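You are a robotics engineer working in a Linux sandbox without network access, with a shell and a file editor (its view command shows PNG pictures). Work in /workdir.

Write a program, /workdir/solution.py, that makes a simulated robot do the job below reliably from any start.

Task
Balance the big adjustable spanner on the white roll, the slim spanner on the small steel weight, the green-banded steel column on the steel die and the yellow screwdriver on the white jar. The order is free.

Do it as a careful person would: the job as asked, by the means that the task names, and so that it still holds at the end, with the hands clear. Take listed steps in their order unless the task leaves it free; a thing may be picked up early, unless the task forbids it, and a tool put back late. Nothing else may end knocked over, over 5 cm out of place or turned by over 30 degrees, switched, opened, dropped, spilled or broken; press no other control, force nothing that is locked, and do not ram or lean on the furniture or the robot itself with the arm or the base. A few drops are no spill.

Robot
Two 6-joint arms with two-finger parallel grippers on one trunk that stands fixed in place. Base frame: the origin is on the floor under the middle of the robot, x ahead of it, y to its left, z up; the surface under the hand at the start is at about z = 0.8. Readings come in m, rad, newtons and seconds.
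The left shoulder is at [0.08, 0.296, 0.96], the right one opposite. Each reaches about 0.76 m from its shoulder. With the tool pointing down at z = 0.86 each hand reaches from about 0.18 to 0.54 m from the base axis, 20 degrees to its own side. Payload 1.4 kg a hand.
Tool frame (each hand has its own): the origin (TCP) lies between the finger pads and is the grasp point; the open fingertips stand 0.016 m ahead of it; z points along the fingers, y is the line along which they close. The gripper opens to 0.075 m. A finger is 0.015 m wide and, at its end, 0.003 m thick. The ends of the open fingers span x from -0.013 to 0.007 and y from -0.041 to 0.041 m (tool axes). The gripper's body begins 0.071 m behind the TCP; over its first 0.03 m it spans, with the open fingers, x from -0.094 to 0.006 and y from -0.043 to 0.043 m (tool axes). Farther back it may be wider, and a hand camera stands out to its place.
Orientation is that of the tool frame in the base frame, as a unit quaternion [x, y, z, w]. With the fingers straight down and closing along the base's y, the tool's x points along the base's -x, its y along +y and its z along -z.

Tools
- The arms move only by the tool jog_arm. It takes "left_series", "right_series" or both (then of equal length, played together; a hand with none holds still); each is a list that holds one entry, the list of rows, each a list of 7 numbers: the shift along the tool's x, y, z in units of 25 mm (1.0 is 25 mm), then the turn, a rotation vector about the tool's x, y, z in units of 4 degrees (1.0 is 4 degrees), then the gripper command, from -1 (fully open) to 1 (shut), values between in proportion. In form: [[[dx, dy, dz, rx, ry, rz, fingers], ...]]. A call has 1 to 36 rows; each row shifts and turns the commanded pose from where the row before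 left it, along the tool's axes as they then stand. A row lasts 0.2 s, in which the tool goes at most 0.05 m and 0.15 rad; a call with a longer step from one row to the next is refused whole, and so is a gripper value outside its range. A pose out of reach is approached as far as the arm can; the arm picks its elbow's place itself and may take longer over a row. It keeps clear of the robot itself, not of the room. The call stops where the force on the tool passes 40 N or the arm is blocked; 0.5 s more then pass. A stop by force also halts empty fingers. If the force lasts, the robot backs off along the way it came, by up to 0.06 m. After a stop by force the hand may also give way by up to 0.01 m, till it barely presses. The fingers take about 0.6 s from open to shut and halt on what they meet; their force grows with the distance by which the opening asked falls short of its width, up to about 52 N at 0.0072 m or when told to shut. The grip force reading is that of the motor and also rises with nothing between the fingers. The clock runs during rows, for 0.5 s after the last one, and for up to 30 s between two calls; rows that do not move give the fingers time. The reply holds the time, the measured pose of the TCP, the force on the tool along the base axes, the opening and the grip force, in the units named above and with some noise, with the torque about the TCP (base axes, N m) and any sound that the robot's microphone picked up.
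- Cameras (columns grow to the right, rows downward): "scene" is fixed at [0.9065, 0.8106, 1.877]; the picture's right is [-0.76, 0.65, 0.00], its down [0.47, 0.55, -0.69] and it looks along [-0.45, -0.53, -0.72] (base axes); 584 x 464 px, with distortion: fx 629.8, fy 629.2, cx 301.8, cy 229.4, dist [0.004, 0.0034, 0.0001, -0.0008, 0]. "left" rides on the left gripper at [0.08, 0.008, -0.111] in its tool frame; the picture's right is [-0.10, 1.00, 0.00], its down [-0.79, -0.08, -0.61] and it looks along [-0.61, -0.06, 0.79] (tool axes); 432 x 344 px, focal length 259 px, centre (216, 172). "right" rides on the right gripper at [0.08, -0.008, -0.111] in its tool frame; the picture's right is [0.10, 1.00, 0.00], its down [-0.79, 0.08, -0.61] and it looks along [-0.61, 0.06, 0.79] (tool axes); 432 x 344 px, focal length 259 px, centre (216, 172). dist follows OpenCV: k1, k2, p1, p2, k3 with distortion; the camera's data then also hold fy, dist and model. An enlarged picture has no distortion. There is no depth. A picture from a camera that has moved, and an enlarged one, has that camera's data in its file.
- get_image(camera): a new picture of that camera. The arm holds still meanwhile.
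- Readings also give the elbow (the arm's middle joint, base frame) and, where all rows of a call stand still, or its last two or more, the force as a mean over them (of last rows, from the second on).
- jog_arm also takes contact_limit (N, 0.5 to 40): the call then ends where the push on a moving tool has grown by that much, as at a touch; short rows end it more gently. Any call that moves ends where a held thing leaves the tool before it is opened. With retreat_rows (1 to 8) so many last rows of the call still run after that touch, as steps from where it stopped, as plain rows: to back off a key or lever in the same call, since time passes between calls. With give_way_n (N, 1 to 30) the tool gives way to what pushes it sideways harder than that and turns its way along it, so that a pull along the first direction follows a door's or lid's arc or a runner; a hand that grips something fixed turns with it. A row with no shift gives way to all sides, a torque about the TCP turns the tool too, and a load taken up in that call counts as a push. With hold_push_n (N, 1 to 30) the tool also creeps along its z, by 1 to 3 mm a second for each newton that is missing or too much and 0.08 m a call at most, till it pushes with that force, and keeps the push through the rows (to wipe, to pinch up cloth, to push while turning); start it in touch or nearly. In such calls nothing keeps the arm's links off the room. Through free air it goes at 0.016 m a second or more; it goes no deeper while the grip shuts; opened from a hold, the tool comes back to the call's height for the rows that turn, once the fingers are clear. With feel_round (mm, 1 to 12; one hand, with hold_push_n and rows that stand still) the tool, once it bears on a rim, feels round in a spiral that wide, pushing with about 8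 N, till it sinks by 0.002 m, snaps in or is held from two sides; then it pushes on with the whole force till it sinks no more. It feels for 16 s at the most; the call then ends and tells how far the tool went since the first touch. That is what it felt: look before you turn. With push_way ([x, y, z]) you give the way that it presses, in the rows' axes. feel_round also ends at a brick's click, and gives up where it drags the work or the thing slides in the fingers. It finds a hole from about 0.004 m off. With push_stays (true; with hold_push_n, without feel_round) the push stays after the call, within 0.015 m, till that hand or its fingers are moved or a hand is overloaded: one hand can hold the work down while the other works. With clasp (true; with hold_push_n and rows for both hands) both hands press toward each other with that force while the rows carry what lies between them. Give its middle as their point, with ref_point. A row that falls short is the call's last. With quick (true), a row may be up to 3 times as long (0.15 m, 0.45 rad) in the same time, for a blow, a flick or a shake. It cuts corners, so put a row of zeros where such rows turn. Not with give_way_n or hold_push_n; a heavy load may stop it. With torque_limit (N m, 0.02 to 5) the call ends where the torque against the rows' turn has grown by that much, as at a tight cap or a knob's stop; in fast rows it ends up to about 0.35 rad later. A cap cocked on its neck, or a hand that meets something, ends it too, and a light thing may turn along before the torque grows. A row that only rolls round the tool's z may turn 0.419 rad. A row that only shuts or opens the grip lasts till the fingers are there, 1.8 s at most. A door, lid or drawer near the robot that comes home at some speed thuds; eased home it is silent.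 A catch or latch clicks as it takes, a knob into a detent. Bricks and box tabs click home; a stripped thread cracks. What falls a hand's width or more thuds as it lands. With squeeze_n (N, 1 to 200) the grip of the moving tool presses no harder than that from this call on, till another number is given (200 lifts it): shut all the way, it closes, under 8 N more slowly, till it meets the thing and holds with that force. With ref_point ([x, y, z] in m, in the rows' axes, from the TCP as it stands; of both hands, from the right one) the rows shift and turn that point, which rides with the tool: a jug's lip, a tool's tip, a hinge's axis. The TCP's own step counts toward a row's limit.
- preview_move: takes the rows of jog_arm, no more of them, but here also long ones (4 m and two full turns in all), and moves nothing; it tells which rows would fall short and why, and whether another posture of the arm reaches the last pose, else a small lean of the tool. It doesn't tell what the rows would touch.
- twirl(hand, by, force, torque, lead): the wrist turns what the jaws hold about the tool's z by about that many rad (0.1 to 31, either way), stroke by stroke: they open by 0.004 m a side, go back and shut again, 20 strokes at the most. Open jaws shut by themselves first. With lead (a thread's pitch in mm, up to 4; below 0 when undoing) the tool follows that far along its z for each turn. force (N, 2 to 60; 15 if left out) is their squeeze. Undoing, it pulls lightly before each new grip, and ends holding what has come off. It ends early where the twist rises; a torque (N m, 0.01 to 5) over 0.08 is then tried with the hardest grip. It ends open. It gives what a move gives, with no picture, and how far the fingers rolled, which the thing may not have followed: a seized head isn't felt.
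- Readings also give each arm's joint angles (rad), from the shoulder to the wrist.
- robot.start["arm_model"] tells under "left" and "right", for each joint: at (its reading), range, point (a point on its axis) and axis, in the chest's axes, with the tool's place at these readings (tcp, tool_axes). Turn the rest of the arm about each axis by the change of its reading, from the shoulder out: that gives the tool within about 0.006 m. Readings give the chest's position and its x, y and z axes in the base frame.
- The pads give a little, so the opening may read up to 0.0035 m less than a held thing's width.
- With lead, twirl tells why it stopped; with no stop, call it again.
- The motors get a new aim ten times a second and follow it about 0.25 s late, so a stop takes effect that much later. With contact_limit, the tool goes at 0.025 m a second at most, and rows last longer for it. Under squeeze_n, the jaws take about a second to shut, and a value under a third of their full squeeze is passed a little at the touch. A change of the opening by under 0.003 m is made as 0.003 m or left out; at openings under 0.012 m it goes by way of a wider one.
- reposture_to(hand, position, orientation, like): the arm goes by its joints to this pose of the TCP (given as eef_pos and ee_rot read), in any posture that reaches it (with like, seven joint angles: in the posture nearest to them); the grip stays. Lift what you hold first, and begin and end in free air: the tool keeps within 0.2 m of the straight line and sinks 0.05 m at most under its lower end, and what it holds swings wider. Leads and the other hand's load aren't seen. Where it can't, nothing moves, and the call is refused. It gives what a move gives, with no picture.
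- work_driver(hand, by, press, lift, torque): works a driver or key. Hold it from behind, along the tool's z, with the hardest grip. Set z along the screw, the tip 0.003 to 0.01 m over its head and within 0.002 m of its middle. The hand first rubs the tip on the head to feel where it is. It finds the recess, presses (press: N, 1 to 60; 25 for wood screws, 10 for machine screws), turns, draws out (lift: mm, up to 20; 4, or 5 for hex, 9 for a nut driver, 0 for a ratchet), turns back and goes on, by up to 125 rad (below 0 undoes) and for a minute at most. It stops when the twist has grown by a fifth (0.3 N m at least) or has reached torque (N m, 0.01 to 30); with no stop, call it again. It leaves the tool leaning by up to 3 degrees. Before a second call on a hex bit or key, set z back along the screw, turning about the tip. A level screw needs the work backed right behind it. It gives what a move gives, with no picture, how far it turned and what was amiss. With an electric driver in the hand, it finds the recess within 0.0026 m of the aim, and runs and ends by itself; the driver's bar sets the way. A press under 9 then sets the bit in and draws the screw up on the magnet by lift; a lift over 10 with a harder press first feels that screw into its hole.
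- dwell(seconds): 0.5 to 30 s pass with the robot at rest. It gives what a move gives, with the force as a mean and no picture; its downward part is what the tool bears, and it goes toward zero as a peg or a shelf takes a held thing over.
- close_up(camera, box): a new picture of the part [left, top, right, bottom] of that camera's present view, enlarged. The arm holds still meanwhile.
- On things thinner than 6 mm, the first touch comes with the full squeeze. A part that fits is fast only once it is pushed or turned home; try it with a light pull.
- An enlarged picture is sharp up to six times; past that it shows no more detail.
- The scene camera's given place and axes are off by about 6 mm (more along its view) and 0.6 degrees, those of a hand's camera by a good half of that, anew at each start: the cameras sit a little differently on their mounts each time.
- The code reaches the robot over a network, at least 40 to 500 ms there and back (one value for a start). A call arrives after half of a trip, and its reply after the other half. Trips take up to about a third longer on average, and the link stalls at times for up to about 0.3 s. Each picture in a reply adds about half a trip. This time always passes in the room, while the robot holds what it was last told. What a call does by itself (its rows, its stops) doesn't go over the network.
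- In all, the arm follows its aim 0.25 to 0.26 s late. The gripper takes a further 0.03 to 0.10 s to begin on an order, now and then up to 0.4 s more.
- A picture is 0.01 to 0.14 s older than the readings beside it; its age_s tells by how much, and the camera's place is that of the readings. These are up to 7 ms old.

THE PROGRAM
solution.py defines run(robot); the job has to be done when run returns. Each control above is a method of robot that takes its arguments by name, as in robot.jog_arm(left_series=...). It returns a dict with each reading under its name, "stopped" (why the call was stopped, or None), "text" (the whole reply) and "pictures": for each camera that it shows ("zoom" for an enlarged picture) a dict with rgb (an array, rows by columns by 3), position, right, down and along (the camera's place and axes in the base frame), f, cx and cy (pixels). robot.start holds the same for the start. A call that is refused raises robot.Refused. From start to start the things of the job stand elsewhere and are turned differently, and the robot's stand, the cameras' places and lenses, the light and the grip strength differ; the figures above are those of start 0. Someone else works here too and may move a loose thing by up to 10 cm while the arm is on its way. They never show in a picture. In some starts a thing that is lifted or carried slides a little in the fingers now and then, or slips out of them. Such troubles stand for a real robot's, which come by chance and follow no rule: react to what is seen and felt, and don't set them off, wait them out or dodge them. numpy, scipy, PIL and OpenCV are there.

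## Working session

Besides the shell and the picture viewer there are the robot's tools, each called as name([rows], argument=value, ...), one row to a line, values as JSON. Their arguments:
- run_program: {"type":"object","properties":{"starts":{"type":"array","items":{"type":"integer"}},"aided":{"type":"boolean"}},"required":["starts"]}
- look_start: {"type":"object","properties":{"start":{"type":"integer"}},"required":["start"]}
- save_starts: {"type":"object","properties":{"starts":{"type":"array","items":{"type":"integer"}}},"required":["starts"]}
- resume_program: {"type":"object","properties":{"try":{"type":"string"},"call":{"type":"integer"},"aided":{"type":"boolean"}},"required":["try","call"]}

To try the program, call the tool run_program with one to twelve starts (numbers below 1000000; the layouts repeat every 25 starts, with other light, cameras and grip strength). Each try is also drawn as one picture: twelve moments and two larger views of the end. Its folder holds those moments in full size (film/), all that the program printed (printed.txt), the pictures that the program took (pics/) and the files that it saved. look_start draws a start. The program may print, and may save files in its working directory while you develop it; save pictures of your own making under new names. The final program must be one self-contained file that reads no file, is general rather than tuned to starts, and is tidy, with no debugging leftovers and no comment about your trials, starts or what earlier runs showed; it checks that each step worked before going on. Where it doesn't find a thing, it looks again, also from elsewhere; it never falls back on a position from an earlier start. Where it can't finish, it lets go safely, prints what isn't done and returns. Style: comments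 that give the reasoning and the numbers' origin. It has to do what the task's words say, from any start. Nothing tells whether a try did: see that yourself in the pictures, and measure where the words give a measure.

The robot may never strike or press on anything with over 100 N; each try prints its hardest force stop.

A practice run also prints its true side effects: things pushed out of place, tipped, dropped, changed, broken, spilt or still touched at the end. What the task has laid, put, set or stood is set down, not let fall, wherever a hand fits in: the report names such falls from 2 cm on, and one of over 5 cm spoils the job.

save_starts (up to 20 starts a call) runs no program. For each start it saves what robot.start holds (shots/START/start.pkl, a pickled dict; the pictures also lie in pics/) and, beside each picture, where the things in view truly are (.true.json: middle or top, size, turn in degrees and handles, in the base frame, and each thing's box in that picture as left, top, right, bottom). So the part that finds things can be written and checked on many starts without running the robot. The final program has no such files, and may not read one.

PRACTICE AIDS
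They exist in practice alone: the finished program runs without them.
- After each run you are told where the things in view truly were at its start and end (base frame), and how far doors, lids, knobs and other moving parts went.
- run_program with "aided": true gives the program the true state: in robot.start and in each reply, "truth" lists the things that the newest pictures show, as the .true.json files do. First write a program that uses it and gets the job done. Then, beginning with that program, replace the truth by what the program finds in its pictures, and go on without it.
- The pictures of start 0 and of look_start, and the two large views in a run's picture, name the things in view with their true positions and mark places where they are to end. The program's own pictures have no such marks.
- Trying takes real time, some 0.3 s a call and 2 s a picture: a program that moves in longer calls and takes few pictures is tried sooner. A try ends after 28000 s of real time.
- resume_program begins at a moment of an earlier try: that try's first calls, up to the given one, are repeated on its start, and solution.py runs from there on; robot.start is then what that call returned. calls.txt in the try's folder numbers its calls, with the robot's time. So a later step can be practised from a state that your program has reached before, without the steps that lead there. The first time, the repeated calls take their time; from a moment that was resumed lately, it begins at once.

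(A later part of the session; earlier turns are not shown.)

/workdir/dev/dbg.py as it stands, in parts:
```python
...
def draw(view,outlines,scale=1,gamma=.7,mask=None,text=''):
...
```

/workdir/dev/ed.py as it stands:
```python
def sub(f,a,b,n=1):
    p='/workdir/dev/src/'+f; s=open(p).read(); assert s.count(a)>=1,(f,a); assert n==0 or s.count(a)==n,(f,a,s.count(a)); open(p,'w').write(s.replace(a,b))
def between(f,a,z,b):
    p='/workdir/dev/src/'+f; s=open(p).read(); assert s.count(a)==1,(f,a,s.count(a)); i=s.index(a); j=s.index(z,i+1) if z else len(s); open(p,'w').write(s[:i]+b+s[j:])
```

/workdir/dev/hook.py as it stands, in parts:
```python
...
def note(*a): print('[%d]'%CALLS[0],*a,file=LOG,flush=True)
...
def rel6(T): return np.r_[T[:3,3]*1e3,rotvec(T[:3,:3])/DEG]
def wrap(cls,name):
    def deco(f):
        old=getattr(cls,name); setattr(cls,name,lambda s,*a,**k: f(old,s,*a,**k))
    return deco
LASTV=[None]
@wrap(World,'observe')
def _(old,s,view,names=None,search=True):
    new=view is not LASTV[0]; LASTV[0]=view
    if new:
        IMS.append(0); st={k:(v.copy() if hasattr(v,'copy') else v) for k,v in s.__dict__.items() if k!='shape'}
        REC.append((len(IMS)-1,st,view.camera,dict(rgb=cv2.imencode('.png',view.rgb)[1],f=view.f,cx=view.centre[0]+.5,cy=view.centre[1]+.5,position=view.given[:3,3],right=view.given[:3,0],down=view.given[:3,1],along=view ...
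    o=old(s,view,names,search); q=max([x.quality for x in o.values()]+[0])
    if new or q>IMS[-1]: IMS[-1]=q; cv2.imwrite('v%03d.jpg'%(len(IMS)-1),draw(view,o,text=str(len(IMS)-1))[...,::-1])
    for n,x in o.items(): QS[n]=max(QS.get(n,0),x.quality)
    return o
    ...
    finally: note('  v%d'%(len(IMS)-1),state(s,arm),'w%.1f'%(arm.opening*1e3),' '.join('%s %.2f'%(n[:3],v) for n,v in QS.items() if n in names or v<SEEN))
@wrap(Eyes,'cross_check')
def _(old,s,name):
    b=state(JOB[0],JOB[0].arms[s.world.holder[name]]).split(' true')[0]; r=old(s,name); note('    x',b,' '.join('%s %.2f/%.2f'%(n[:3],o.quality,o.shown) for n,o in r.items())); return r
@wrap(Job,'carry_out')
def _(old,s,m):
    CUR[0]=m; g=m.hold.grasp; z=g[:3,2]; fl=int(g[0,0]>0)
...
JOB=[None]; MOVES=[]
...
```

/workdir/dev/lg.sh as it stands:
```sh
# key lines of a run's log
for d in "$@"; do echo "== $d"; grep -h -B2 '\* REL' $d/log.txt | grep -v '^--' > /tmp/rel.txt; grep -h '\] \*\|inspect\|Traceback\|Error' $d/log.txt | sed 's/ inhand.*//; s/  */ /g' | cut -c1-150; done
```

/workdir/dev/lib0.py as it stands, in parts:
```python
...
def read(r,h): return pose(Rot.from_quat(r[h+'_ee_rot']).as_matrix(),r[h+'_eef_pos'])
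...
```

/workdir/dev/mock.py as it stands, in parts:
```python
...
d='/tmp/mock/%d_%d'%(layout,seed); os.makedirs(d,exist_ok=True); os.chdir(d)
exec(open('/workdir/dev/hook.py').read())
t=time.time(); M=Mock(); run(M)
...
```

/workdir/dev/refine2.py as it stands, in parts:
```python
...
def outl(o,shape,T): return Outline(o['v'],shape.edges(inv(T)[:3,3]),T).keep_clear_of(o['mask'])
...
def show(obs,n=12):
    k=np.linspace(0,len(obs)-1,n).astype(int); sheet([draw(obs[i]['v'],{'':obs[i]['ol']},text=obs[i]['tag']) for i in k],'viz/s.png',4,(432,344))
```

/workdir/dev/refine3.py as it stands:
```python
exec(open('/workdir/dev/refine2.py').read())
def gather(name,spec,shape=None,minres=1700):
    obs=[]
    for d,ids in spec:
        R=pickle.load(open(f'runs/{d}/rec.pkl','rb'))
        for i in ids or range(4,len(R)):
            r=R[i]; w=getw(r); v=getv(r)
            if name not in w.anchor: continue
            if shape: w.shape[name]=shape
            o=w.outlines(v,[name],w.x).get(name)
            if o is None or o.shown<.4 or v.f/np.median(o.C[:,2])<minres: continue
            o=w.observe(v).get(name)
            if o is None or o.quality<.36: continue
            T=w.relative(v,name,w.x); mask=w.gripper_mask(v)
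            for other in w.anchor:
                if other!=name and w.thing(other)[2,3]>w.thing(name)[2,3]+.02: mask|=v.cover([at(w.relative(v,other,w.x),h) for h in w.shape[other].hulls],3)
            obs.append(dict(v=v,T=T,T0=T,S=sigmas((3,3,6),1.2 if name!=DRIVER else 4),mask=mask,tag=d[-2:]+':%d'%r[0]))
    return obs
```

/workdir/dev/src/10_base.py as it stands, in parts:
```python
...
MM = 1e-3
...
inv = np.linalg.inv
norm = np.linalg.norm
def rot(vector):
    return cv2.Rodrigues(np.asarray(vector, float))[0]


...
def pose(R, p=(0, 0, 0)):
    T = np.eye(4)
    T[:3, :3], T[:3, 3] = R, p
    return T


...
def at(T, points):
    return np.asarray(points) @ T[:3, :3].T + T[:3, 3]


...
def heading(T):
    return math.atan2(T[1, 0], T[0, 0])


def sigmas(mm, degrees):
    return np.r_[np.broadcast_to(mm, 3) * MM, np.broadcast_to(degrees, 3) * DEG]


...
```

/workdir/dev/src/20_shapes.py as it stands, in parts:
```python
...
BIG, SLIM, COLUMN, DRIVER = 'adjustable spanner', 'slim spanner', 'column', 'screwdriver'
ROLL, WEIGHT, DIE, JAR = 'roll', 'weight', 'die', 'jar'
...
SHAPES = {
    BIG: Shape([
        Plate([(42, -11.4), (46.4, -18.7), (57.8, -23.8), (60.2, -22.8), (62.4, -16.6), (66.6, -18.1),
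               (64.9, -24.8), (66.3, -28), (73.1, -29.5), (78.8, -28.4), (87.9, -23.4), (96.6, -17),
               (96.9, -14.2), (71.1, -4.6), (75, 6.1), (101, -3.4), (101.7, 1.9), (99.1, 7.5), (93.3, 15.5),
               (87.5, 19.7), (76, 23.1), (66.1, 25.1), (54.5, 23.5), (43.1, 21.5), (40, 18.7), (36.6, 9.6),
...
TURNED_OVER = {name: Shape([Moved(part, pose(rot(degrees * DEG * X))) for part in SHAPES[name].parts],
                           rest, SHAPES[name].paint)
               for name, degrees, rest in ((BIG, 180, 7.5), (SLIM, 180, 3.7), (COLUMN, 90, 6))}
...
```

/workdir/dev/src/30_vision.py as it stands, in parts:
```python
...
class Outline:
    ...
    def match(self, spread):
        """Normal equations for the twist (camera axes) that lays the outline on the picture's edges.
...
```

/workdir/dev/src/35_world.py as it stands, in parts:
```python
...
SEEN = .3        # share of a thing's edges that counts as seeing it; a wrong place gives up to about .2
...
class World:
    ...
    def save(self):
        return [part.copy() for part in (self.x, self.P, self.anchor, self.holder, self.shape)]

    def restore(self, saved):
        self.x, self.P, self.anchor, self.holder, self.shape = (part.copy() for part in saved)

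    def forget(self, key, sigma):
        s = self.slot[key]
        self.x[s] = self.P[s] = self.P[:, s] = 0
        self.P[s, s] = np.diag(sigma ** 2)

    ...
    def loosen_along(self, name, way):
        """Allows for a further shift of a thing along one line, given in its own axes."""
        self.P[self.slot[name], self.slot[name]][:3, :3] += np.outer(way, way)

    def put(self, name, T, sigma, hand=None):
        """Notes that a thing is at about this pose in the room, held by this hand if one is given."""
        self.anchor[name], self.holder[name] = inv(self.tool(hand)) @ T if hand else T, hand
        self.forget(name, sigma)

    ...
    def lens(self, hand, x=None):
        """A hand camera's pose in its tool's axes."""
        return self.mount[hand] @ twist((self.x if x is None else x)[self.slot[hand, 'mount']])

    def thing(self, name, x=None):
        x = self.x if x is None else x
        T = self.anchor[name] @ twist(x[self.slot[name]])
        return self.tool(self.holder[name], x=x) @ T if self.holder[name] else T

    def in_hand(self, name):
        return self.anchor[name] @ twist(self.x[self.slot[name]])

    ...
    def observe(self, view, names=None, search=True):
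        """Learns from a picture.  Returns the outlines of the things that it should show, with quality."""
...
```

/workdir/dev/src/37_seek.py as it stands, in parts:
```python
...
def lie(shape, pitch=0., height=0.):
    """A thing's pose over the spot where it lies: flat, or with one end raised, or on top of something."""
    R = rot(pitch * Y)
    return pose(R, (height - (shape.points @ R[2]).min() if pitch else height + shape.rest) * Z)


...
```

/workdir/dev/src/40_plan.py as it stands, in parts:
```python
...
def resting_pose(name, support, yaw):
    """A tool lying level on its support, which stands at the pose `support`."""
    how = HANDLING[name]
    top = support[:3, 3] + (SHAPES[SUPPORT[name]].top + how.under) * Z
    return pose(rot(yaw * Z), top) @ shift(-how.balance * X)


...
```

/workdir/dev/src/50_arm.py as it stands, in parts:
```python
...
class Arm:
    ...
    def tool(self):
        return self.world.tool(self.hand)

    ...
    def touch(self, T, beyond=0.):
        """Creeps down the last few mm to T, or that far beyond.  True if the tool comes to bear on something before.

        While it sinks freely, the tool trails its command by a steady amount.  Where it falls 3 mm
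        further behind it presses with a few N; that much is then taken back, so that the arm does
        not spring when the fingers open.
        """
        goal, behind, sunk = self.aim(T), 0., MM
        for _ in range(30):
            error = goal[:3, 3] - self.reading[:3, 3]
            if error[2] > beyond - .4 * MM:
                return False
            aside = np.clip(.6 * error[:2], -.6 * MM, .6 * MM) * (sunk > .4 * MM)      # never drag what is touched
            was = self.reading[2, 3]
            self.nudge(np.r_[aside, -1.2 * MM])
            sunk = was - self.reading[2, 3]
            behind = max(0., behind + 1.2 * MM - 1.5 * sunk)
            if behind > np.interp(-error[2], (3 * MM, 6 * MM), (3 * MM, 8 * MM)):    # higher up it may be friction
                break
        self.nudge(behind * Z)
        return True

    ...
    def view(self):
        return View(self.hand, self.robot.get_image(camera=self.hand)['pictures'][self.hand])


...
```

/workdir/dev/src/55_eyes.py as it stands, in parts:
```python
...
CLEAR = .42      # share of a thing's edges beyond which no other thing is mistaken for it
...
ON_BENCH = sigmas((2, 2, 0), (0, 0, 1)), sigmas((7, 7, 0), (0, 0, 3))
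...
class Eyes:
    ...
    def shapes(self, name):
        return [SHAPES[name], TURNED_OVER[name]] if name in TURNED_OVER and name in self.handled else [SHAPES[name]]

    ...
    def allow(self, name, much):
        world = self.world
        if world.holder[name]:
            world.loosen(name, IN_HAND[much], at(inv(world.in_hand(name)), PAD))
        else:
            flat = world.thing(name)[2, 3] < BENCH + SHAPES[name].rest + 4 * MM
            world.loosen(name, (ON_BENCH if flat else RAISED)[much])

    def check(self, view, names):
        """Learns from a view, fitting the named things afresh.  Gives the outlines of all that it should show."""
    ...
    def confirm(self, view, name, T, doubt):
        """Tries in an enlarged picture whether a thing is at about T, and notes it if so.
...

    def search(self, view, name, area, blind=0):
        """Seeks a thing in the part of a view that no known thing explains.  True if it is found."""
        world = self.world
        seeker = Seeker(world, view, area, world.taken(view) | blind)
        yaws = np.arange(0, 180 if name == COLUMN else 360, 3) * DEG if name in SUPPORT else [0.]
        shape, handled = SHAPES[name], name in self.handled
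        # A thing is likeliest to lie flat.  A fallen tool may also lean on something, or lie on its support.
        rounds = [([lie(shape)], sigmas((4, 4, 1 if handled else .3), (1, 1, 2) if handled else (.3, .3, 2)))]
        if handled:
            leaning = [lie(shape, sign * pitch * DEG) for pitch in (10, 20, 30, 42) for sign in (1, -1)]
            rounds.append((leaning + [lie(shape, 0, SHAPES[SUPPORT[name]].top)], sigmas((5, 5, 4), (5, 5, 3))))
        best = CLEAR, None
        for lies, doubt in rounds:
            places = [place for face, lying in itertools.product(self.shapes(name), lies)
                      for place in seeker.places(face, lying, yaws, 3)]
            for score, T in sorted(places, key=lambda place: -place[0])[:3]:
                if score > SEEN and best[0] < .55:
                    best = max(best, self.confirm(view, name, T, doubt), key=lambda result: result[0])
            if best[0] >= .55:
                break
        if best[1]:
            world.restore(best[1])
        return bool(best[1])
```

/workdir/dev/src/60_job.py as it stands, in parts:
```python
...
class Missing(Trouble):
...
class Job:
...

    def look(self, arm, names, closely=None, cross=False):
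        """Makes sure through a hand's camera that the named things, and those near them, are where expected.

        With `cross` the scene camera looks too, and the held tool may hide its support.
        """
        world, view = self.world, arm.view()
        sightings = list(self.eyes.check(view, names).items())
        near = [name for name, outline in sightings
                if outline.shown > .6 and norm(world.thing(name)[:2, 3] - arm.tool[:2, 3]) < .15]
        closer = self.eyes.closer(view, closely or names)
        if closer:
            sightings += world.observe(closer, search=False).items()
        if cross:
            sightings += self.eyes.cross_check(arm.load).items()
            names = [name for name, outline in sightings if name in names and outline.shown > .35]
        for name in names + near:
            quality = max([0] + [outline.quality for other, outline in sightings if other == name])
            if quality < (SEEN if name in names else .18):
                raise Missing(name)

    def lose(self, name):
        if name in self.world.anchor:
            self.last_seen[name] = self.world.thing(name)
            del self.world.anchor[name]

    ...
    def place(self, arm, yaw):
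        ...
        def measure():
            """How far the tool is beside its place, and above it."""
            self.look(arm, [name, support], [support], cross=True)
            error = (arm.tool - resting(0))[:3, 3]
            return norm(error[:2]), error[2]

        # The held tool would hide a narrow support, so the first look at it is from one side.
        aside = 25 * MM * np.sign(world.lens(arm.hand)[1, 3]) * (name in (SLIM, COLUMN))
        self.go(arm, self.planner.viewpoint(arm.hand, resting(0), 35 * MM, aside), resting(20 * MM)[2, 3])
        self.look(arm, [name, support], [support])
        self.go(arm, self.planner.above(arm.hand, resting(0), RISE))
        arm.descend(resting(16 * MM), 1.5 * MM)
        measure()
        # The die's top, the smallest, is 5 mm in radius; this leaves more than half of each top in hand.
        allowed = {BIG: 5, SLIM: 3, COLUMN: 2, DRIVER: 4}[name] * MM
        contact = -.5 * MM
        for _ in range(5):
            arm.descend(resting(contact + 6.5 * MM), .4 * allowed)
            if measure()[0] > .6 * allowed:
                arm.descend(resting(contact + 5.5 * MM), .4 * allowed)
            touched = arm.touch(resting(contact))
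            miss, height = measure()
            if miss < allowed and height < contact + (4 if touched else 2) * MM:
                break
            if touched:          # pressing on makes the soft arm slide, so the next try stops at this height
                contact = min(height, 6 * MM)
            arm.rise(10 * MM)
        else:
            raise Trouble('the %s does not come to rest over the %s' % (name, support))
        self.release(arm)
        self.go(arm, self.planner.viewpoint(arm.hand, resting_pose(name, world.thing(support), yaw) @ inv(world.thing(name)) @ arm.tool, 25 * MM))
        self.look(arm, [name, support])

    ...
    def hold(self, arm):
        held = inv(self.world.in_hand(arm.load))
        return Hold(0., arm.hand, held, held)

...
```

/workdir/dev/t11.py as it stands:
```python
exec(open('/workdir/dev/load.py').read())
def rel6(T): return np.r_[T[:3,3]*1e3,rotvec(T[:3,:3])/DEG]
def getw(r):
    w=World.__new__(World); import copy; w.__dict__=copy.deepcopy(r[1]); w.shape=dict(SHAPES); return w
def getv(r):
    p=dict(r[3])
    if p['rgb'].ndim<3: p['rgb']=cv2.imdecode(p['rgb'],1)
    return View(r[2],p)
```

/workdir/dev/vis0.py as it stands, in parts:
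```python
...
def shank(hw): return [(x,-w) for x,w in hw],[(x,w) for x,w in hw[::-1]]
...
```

View /workdir/viz/s.png

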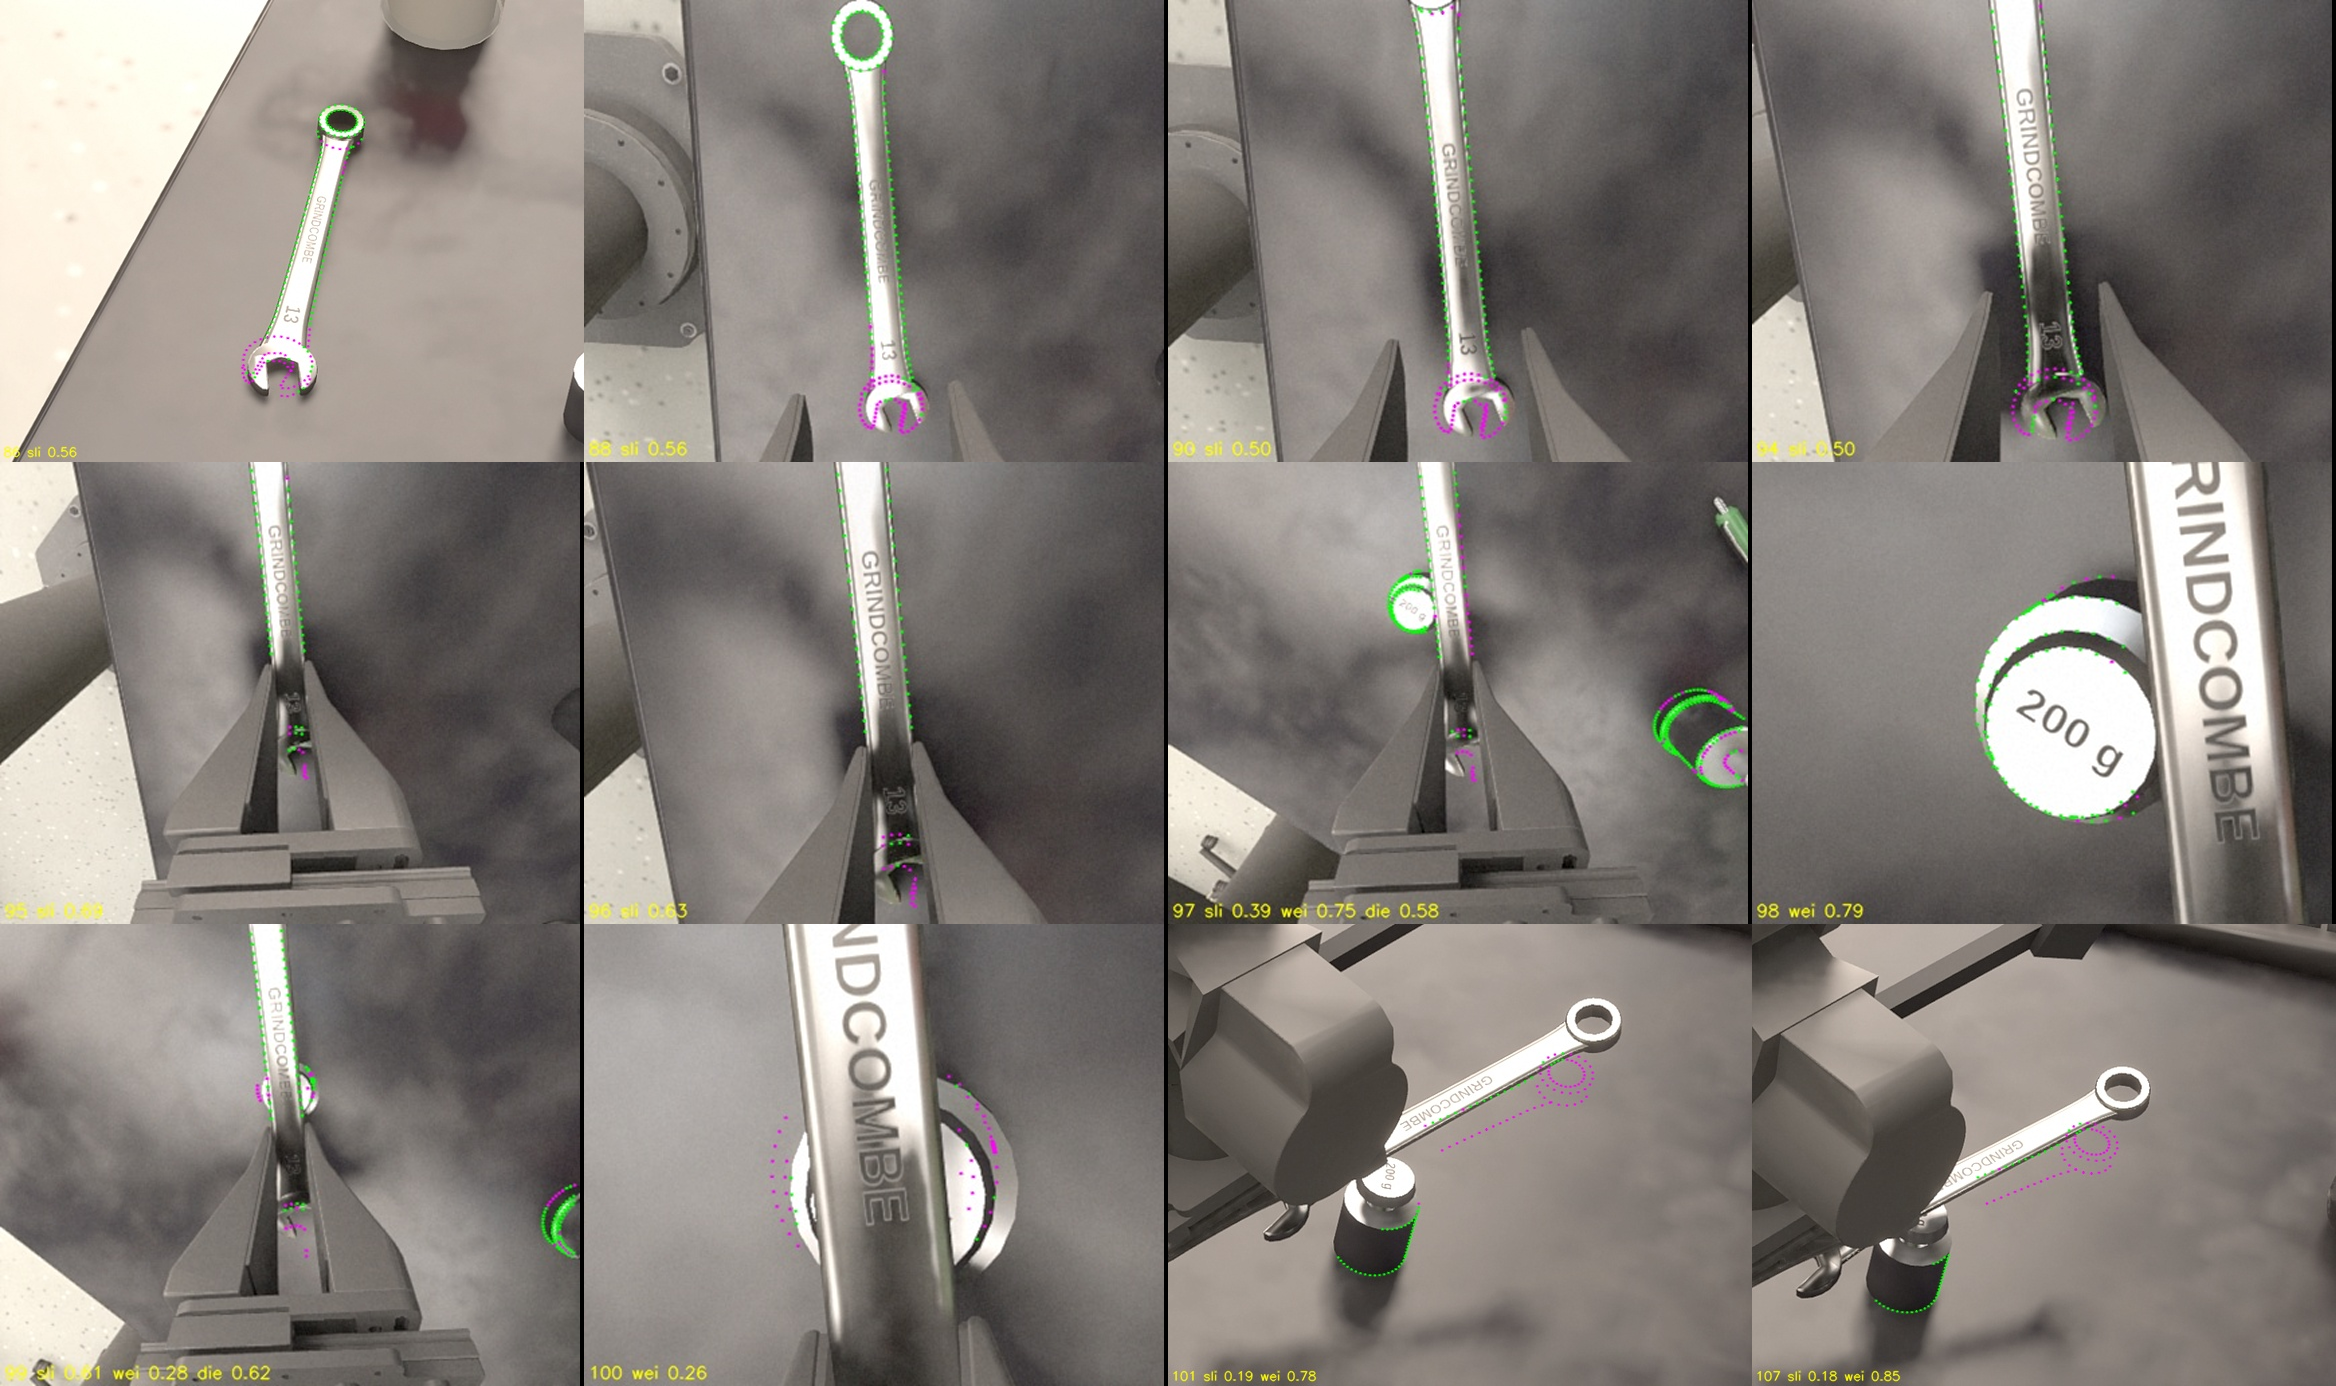

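```bash
cd /workdir; cat > /tmp/e1.py <<'EOF'
exec(open('/workdir/dev/ed.py').read())
between('55_eyes.py','    def check(self, view, names):','    def confirm(','''    def check(self, view, names):
        """Learns from a view, fitting the named things afresh.  Gives the outlines of all that it should show."""
        world = self.world
        for name in names:
            self.allow(name, 0)
        outlines = world.observe(view)
        for name in names:
            if name in outlines and outlines[name].quality < CLEAR and not world.holder[name]:
                saved = world.save()
                self.allow(name, 1)
                again = world.observe(view, [name]).get(name)
                if again and again.quality > max(outlines[name].quality, SEEN) + .07:
                    outlines[name] = again
                else:
                    world.restore(saved)
        return outlines

    def cross_check(self, view, name, names):
        """Fits a held tool in its hand's view, and with the other named things in the scene camera's.

        A hand's camera judges distance only by size, to some 2 %, and may see no more of the tool
        than a plain shank.  A second line of sight settles how the tool lies in the fingers.
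        """
        world = self.world
        closer, before, results = self.closer(self.scene, names), world.save(), []
        # Most likely it lies as it did.  If it has slid, either camera may be the one to find it again.
        for finder in [None] + [closer] * bool(closer) + [view]:
            world.restore(before)
            if finder:
                self.allow(name, 1)
                world.observe(finder, [name])
                self.allow(name, 0)
            sightings = list(world.observe(view, [name]).items()) if finder else []
            if closer:
                world.loosen_along(name, .02 * (inv(world.in_hand(name)) @ world.lens(view.camera))[:3, 3])
                sightings += world.observe(closer, names).items()
            results.append((sightings, world.save()))
        return results

''')
EOF
echo
```

```text
(no output)
```

```bash
cd /workdir; cp -r dev/src /tmp/src_017; cat > /tmp/e1.py <<'EOF'
exec(open('/workdir/dev/ed.py').read())
between('55_eyes.py','    def check(self, view, names):','    def search(','''    def check(self, view, names):
        """Learns from a view, fitting the named things afresh.  Gives the outlines of all that it should show."""
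        world = self.world
        for name in names:
            self.allow(name, 0)
        outlines = world.observe(view)
        for name in names:
            if name in outlines and outlines[name].quality < CLEAR and not world.holder[name]:
                saved = world.save()
                self.allow(name, 1)
                again = world.observe(view, [name]).get(name)
                if again and again.quality > max(outlines[name].quality, SEEN) + .07:
                    outlines[name] = again
                else:
                    world.restore(saved)
        return outlines

    def cross_check(self, view, name, names):
        """Fits a held tool in its hand's view, and then with the other named things in the scene camera's.

        A hand's camera judges distance only by size, to some 2 %, and may see no more of the tool
        than a plain shank.  A second line of sight settles how the tool lies in the fingers.
        """
        world = self.world
        closer, before, results = self.closer(self.scene, names), world.save(), []
        # Most likely it lies as it did.  If it has slid, either camera may be the one to find it again.
        for finder in [None] + [each for each in (closer, view) if each]:
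            world.restore(before)
            if finder:
                self.allow(name, 1)
                world.observe(finder, [name])
                self.allow(name, 0)
            sightings = list(world.observe(view, [name]).items())
            if closer:
                world.loosen_along(name, .02 * (inv(world.in_hand(name)) @ world.lens(view.camera))[:3, 3])
                sightings += world.observe(closer, names).items()
            qualities = [outline.quality for other, outline in sightings if other == name]
            results.append((sum(qualities) - .1 * bool(finder), world.save(), sightings))
            if min(qualities, default=0) > CLEAR:
                break
        _, state, sightings = max(results, key=lambda result: result[0])
        world.restore(state)
        return sightings

    def confirm(self, view, name, T, doubt):
        """Tries in an enlarged picture whether a thing is at about T.  Gives the fit's quality and the world with it.

        A spanner's straight middle fits nearly as well end for end or face down, so all these are
        tried, and tried once more from where the best of them came to lie.
        """
        world, before = self.world, self.world.save()
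        world.put(name, T, doubt)
        closer = self.closer(view, [name])
        ways = list(itertools.product(self.shapes(name), (0, math.pi) if name in (BIG, SLIM) else (0,)))
        best = CLEAR, None
        for _ in range(2 if closer else 0):
            for shape, turn in ways:
                world.restore(before)
                world.shape[name] = shape
                world.put(name, T @ pose(rot(turn * Z)), doubt)
                outline = world.observe(closer, [name]).get(name)
                if outline and outline.shown > .4 and outline.quality > best[0]:
                    best, fitted = (outline.quality, world.save()), world.thing(name)
            if not best[1] or len(ways) == 1:
                break
            T = fitted
        world.restore(before)
        return best

''')
between('60_job.py','    def look(self, arm, names','    def lose(','''    def look(self, arm, names, covered=False):
        """Makes sure through a hand's camera that the named things, and those near them, are where expected.

        The last named is looked at enlarged, too.  With `covered`, the held tool may hide it.
        """
        world, view = self.world, arm.view()
        sightings = list(self.eyes.check(view, names).items())
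        near = [name for name, outline in sightings
                if outline.shown > .6 and norm(world.thing(name)[:2, 3] - arm.tool[:2, 3]) < .15]
        closer = self.eyes.closer(view, names[-1:])
        if closer:
            sightings += world.observe(closer, search=False).items()
        if arm.load:
            sightings += self.eyes.cross_check(view, arm.load, names)
        if covered:
            names = [name for name, outline in sightings if name in names and outline.shown > .35]
        for name in names + near:
            quality = max([0] + [outline.quality for other, outline in sightings if other == name])
            if quality < (SEEN if name in names else .18):
                raise Missing(name)

''')
sub('60_job.py',"self.look(arm, [name, support], [support], cross=True)","self.look(arm, [name, support], covered=True)")
sub('60_job.py',"self.look(arm, [name, support], [support])","self.look(arm, [name, support])")
sub('60_job.py',"""25 * MM))
        self.look(arm, [name, support])""","""25 * MM))
        self.look(arm, [name])""")
sub('60_job.py',"""            if touched:          # pressing on makes the soft arm slide, so the next try stops at this height
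                contact = min(height, 6 * MM)""","""            if touched:          # pressing on makes the soft arm slide, so the next try stops higher
                contact = min(height, contact + 3.5 * MM, 6 * MM)""")
sub('50_arm.py',"sunk = was - self.reading[2, 3]","sunk = max(0., was - self.reading[2, 3])")
EOF
python /tmp/e1.py
python - <<'EOF'
s=open('/workdir/dev/hook.py').read()
a=s.index("@wrap(Eyes,'cross_check')"); b=s.index("@wrap(Job,'carry_out')")
s=s[:a]+'''@wrap(Eyes,'cross_check')
def _(old,s,view,name,names):
    arm=JOB[0].arms[s.world.holder[name]]; b=rel6(CUR[0].hold.held@s.world.in_hand(name)); n0=NOBS[0]; r=old(s,view,name,names); a=rel6(CUR[0].hold.held@s.world.in_hand(name))
    note('* SLID' if abs(a-b)[[0,2,4]].max()>5.5 else '    x','n%d'%(NOBS[0]-n0),b,' '.join('%s %.2f/%.2f'%(n[:3],o.quality,o.shown) for n,o in r)); return r
'''+s[b:]
s=s.replace('''    new=view is not LASTV[0]; LASTV[0]=view
    if new:
        IMS.append(0);''','''    new=not hasattr(view,'id'); NOBS[0]+=1
    if new:
        view.id=len(IMS); IMS.append(0);''').replace("LASTV=[None]","NOBS=[0]")
s=s.replace('''    if new or q>IMS[-1]: IMS[-1]=q; cv2.imwrite('v%03d.jpg'%(len(IMS)-1),draw(view,o,text=str(len(IMS)-1))[...,::-1])''','''    if new or q>IMS[view.id]: IMS[view.id]=q; cv2.imwrite('v%03d.jpg'%view.id,draw(view,o,text=str(view.id))[...,::-1])''')
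open('/workdir/dev/hook.py','w').write(s)
EOF
cat > /tmp/t1.py <<'EOF'
exec(open('/workdir/dev/t11.py').read())
R=pickle.load(open('/workdir/runs/018_start101/rec.pkl','rb'))
# replay of the look at the weight, with the scene picture from the next look standing in
class E(Eyes):
    def __init__(s,w,sc): s.world=w; s.sc=sc; s.handled={SLIM}; s.scene=None
    def closer(s,view,names): return s.sc
for a,b,c in ((99,100,101),(102,103,104),(105,106,107)):
  for fresh in (0,1):
    w=getw(R[a]); w.shape[SLIM]=TURNED_OVER[SLIM]*1 if 0 else SHAPES[SLIM]
    ref=getw(R[97]).in_hand(SLIM)
    if fresh:
        w97=getw(R[97]); w.anchor[SLIM]=w97.in_hand(SLIM); w.forget(SLIM,sigmas((1,.2,1),(.3,1,.3)))
    e=E(w,getv(R[c])); v=getv(R[a]); t=time.time()
    e.check(v,[SLIM,WEIGHT]); r=e.cross_check(v,SLIM,[SLIM,WEIGHT])
    T=w.thing(SLIM)
    print(a,fresh,rel6(inv(ref)@w.in_hand(SLIM)),rel6(inv(resting_pose(SLIM,w.thing(WEIGHT),heading(T)))@T)[:5],[(n[:3],round(o.quality,2)) for n,o in r],'%.1fs'%(time.time()-t))
# the face after the slip
w=getw(R[86]); w.anchor.pop(SLIM); T=getw(R[86]).thing(SLIM)
e=E(w,getv(R[86])); q,st=e.confirm(None,SLIM,T,ON_BENCH[0]+sigmas(.3,.3)); w.restore(st); print(q,w.shape[SLIM] is SHAPES[SLIM],rel6(w.thing(SLIM)))
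EOF
python /tmp/t1.py
```

```text
99 0 [-2.6 -0.7 -0.1 -0.1 -0.1  0.4] [-10.1   1.   28.5  -1.   13.6] [('sli', np.float64(0.49)), ('sli', np.float64(0.82)), ('wei', np.float64(0.24))] 1.9s
99 1 [-2.6  0.1  3.3  0.   0.5  0.1] [-5.9 -0.7 30.4 -1.  14. ] [('sli', np.float64(0.47)), ('sli', np.float64(0.81)), ('wei', np.float64(0.75))] 0.9s
102 0 [-2.  -1.2  1.8 -0.8  1.2  0.7] [-7.2 -1.9 21.3 -1.6 12.3] [('sli', np.float64(0.43)), ('sli', np.float64(0.76)), ('wei', np.float64(0.82))] 1.1s
102 1 [-2.3  0.3  6.2 -0.1  1.5  0. ] [-7.   3.3 24.2 -0.9 12.7] [('sli', np.float64(0.48)), ('sli', np.float64(0.75)), ('wei', np.float64(0.13))] 0.7s
105 0 [-4.  -1.2  2.1 -0.8  0.4  0.9] [-10.2  -0.7  11.3  -1.5  10.9] [('sli', np.float64(0.44)), ('sli', np.float64(0.77)), ('wei', np.float64(0.86))] 1.1s
105 1 [-2.2  0.3  5.4  0.1  0.8  0.1] [-7.8  0.5 14.  -0.5 11.3] [('sli', np.float64(0.47)), ('sli', np.float64(0.77)), ('wei', np.float64(0.86))] 0.6s
0.7177083440934373 True [392.2 194.9 803.6   0.5   0.3 -80.8]
```

```bash
cd /workdir; grep -h '\* REL' runs/01[678]*/log.txt | sed 's/ inhand.*//; s/  */ /g' | cut -d' ' -f4- ; cat dev/r_d2.py; cat dev/t13.py | head -40
```

```text
rest [-2.2 -0.1 -0.5 -0.6 -1.4] true 4.0,1.5 z848 t1
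rest [-0.4 -0.1 -0.5 -0. 0.7] true 0.0,0.5 z903 t0
rest [ 0.9 -0.7 0.3 -0. -0.2] true -1.6,-0.2 z848 t0
rest [-0.6 0.1 -1.6 -0.7 -0.1] true 0.0,0.0 z873 t1
rest [ 0.5 -0.7 -0.3 -0.5 -0.2] true 0.7,1.2 z849 t2
rest [-0. -0.3 -1.2 0.1 -1.1] true 0.6,0.1 z901 t3
rest [ 1.6 -0.1 1. -0.3 -0.8] true -1.1,-1.0 z848 t1
rest [ 0.4 0.6 -1. 0.3 -0.4] true 0.0,-1.0 z873 t0
rest [-1.3 -0.4 -1.9 -0.5 0.4] true 2.0,0.5 z900 t2
rest [ 2.5 0.5 -0.3 0.5 -0.1] true -2.2,-1.5 z848 t1
rest [-1. 0.4 3.1 0. 1.2] true 1.4,0.4 z877 t2
rest [ 2.1 0.1 1.7 -0.5 1.6] true -1.0,2.0 z850 t2
rest [ 0.1 0.2 -0.9 0.4 -2.5] true 1.0,1.0 z847 t2
rest [1.7 0.3 0.3 0.1 0.4] true -2.0,-0.9 z848 t1
rest [1.8 0.8 0.1 0.6 0.1] true 0.3,-1.2 z903 t2
rest [-0.1 0.5 -0.7 -0.6 0.6] true 0.9,-0.3 z873 t1
rest [ 0.2 -0.7 2.7 0.6 1.7] true -0.0,2.0 z849 t2
rest [ 0.2 -0.3 0. 0.2 0.7] true 1.0,-1.5 z902 t18
rest [0.5 1. 0.6 0.3 0.3] true -0.4,-2.6 z848 t0
rest [-0.7 0.9 -1.6 -0.1 0.8] true 0.5,0.9 z873 t0
rest [-0.1 1.6 1.4 0.9 1.3] true 1.1,-1.8 z903 t1
rest [ 0.4 -0.1 1.2 -0.5 -0.5] true -0.1,-1.3 z848 t0
rest [-0.2 0.3 -1.3 0.3 -3.7] true 1.6,0.2 z847 t3
rest [-1.2 0.7 1.4 0.1 1.1] true 1.0,0.0 z875 t89
rest [-0.7 -0. 1.5 0.5 0.9] true 2.0,1.0 z849 t1
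rest [-1.8 0.3 0.6 0.3 1. ] true 0.9,-1.5 z848 t2
rest [ 0.1 -0.5 -0.9 -0.9 0.1] true 0.9,1.1 z901 t1
rest [ 1.2 0.5 -1.5 -0.1 -0.7] true 1.0,1.0 z873 t1
rest [ 0.3 -0.8 0.9 -0.2 -0.5] true 1.0,2.0 z848 t0
rest [ 0.1 -0.4 -0.7 -0. -0.3] true 0.6,-0.1 z901 t5
rest [-0.6 0.1 -0.2 0.4 0.1] true 1.0,0.2 z874 t0
rest [-1.8 0.5 1.2 0.3 -0.1] true 2.1,-1.5 z848 t0
rest [ 0.9 0.1 -2. -0.1 0.1] true 0.0,0.5 z900 t1
rest [ 0.9 -1. -0.5 0.5 -0.4] true -1.6,-0.2 z848 t0
rest [ 0.5 1. -1.3 0. -0.1] true -0.5,-0.9 z873 t1
rest [ 0.7 -0.6 3.2 -0.4 0.6] true -3.0,2.4 z850 t2
rest [-0.9 0.3 1.3 1. 0.1] true 1.6,1.1 z848 t1
rest [ 0.1 0.9 -0.1 0.4 -0.4] true 0.0,-1.5 z901 t1
rest [-0.9 -0.9 -2. -0.4 -0.2] true 8.5,-1.1 z860 t12
rest [ 0.7 1.3 -1.2 0.5 -0.2] true -1.9,-1.2 z872 t90
exec(open('/workdir/dev/refine2.py').read())
ims=[]; rays=[]
for s in (25,26,27,29,30,32,33,38,39):
    st,L=pickle.load(open(f'runs/010_start{s}/log.pkl','rb')); w=World(st)
    tiles=[r['pictures']['zoom'] for r in L[1:5]]; tr={}
    for r in [st]+L: tr.update(true_poses(r))
    p,seams=mosaic(tiles); v=View('scene',p)
    for n in tr:
        if n!=DRIVER: w.put(n,tr[n],sigmas((.4,.4,.3),(.2,.2,.4)))
    o=w.observe(v); o=w.observe(v)
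    T=inv(w.camera(v))@tr[DRIVER]
    # rectify on the vertical plane through the axis
    xs=np.arange(-115,115,.25)*MM; zs=np.arange(25,-25,-.25)*MM
    G=np.stack(np.broadcast_arrays(xs[None],0,zs[:,None]),-1); uv=v.pixels(at(T,G)).astype('f4')
    im=cv2.remap(v.rgb,uv,None,cv2.INTER_CUBIC); im=(255*(im/255.)**.6).astype('u1')
    for z in (0,-5,-10,-15): im[int((25-z)*4),::6]=(255,0,0)
    e=inv(T)[:3,3]; cv2.putText(im,'%d %s'%(s,unit(e).round(2)),(5,15),0,.5,(0,255,255)); ims.append((abs(unit(e)[1]),im))
ims=[i for _,i in sorted(ims,key=lambda x:-x[0])][:6]
sheet(ims,'viz/s.png',2)
exec(open('/workdir/dev/t11.py').read().split("if __name__")[0])
import itertools
def crops(name,runs,least=60):
    out=[]
    for d in runs:
        for r in pickle.load(open(d+'/rec.pkl','rb'))[4:]:
            w=getw(r); v=View(r[2],r[3]); w.moved(r[2],v.given@inv(w.mount[r[2]]))
            if w.holder[name]: continue
            T=w.relative(v,name,w.x); C=at(T,SHAPES[name].points); uv=v.pixels(C)
            if v.holds(uv).mean()>.9 and C[:,2].min()>.03:
                lo=np.maximum(uv.min(0)-10,0).astype(int); hi=(uv.max(0)+10).astype(int)
                out.append((v.f/np.median(C[:,2]),d[-6:],r[0],v.rgb[lo[1]:hi[1],lo[0]:hi[0]]))
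    return sorted(out,key=lambda o:-o[0])
runs=['runs/012_start10','runs/012_start2']
ims=[]
for n in (WEIGHT,):
    c=crops(n,runs); print([(round(a),b,k) for a,b,k,_ in c[:14]])
    ims+=[(255*(x[3]/255.)**.6).astype('u1') for x in c[:12:3]]
for s in (4,6,11,17):
    L=pickle.load(open(f'runs/006_start{s}/log.pkl','rb'))
    for h,n,r in L:
        if n in('flat screwdriver','green-banded steel column') and 'zoom' in r['pictures'] and h=='scene': ims.append((255*(r['pictures']['zoom']['rgb']/255.)**.7).astype('u1'))
sheet(ims,'viz/s.png',4,(400,320))
```

```bash
cd /workdir; cat > /tmp/t2.py <<'EOF'
exec(open('/workdir/dev/refine3.py').read())
import os
runs=[d for d in sorted(os.listdir('runs')) if d[:3] in('016','017','018')]
obs=[]
for d in runs:
    R=pickle.load(open(f'runs/{d}/rec.pkl','rb')); ids=[]
    for i,r in enumerate(R[4:],4):
        w=getw(r)
        if BIG not in w.anchor: continue
        p=r[3]; G=pose(np.c_[p['right'],p['down'],p['along']],p['position']); C=at(inv(G)@w.thing(BIG),SHAPES[BIG].points)
        if C[:,2].min()<.02: continue
        uv=np.array([p['cx'],p['cy']])+p['f']*C[:,:2]/C[:,2:]; size=(584,464) if r[2]=='scene' else (432,344)
        if r[2]=='scene' and p['f']<1400: continue
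        if ((uv>0)&(uv<size)).all(1).mean()>.8 and p['f']/np.median(C[:,2])>1400: ids.append(i)
    del R
    o=gather(BIG,[(d,ids)],minres=1400) if ids else []
    print(d,len(ids),len(o),sum(x['v'].camera=='scene' for x in o),flush=True)
    for x in o: x['tag']=d[-3:]+x['tag'][2:]; x['v'].sharp=None
    obs+=o[:14:2]+[x for x in o[14:] if x['v'].camera=='scene'][:2]
for o in obs:
    o['ol']=outl(o,SHAPES[BIG],o['T']); o['ol'].match(.3)
pickle.dump([dict(o,v=(o['v'].camera,dict(rgb=o['v'].rgb,f=o['v'].f,cx=o['v'].centre[0]+.5,cy=o['v'].centre[1]+.5,position=o['v'].given[:3,3],right=o['v'].given[:3,0],down=o['v'].given[:3,1],along=o['v'].given[:3,2])),ol=None) for o in obs],open('/tmp/big.pkl','wb'))
print(len(obs)); show(obs,12)
EOF
time python /tmp/t2.py
```

```text
016_start14 5 5 1
016_start19 17 14 3
017_start100 13 12 6
017_start107 21 13 5
017_start108 13 13 4
017_start115 22 18 5
017_start118 21 14 5
017_start122 27 21 9
018_start100 23 20 9
018_start101 18 11 2
69
real	0m44.985s
user	1m23.852s
sys	0m1.551s
```

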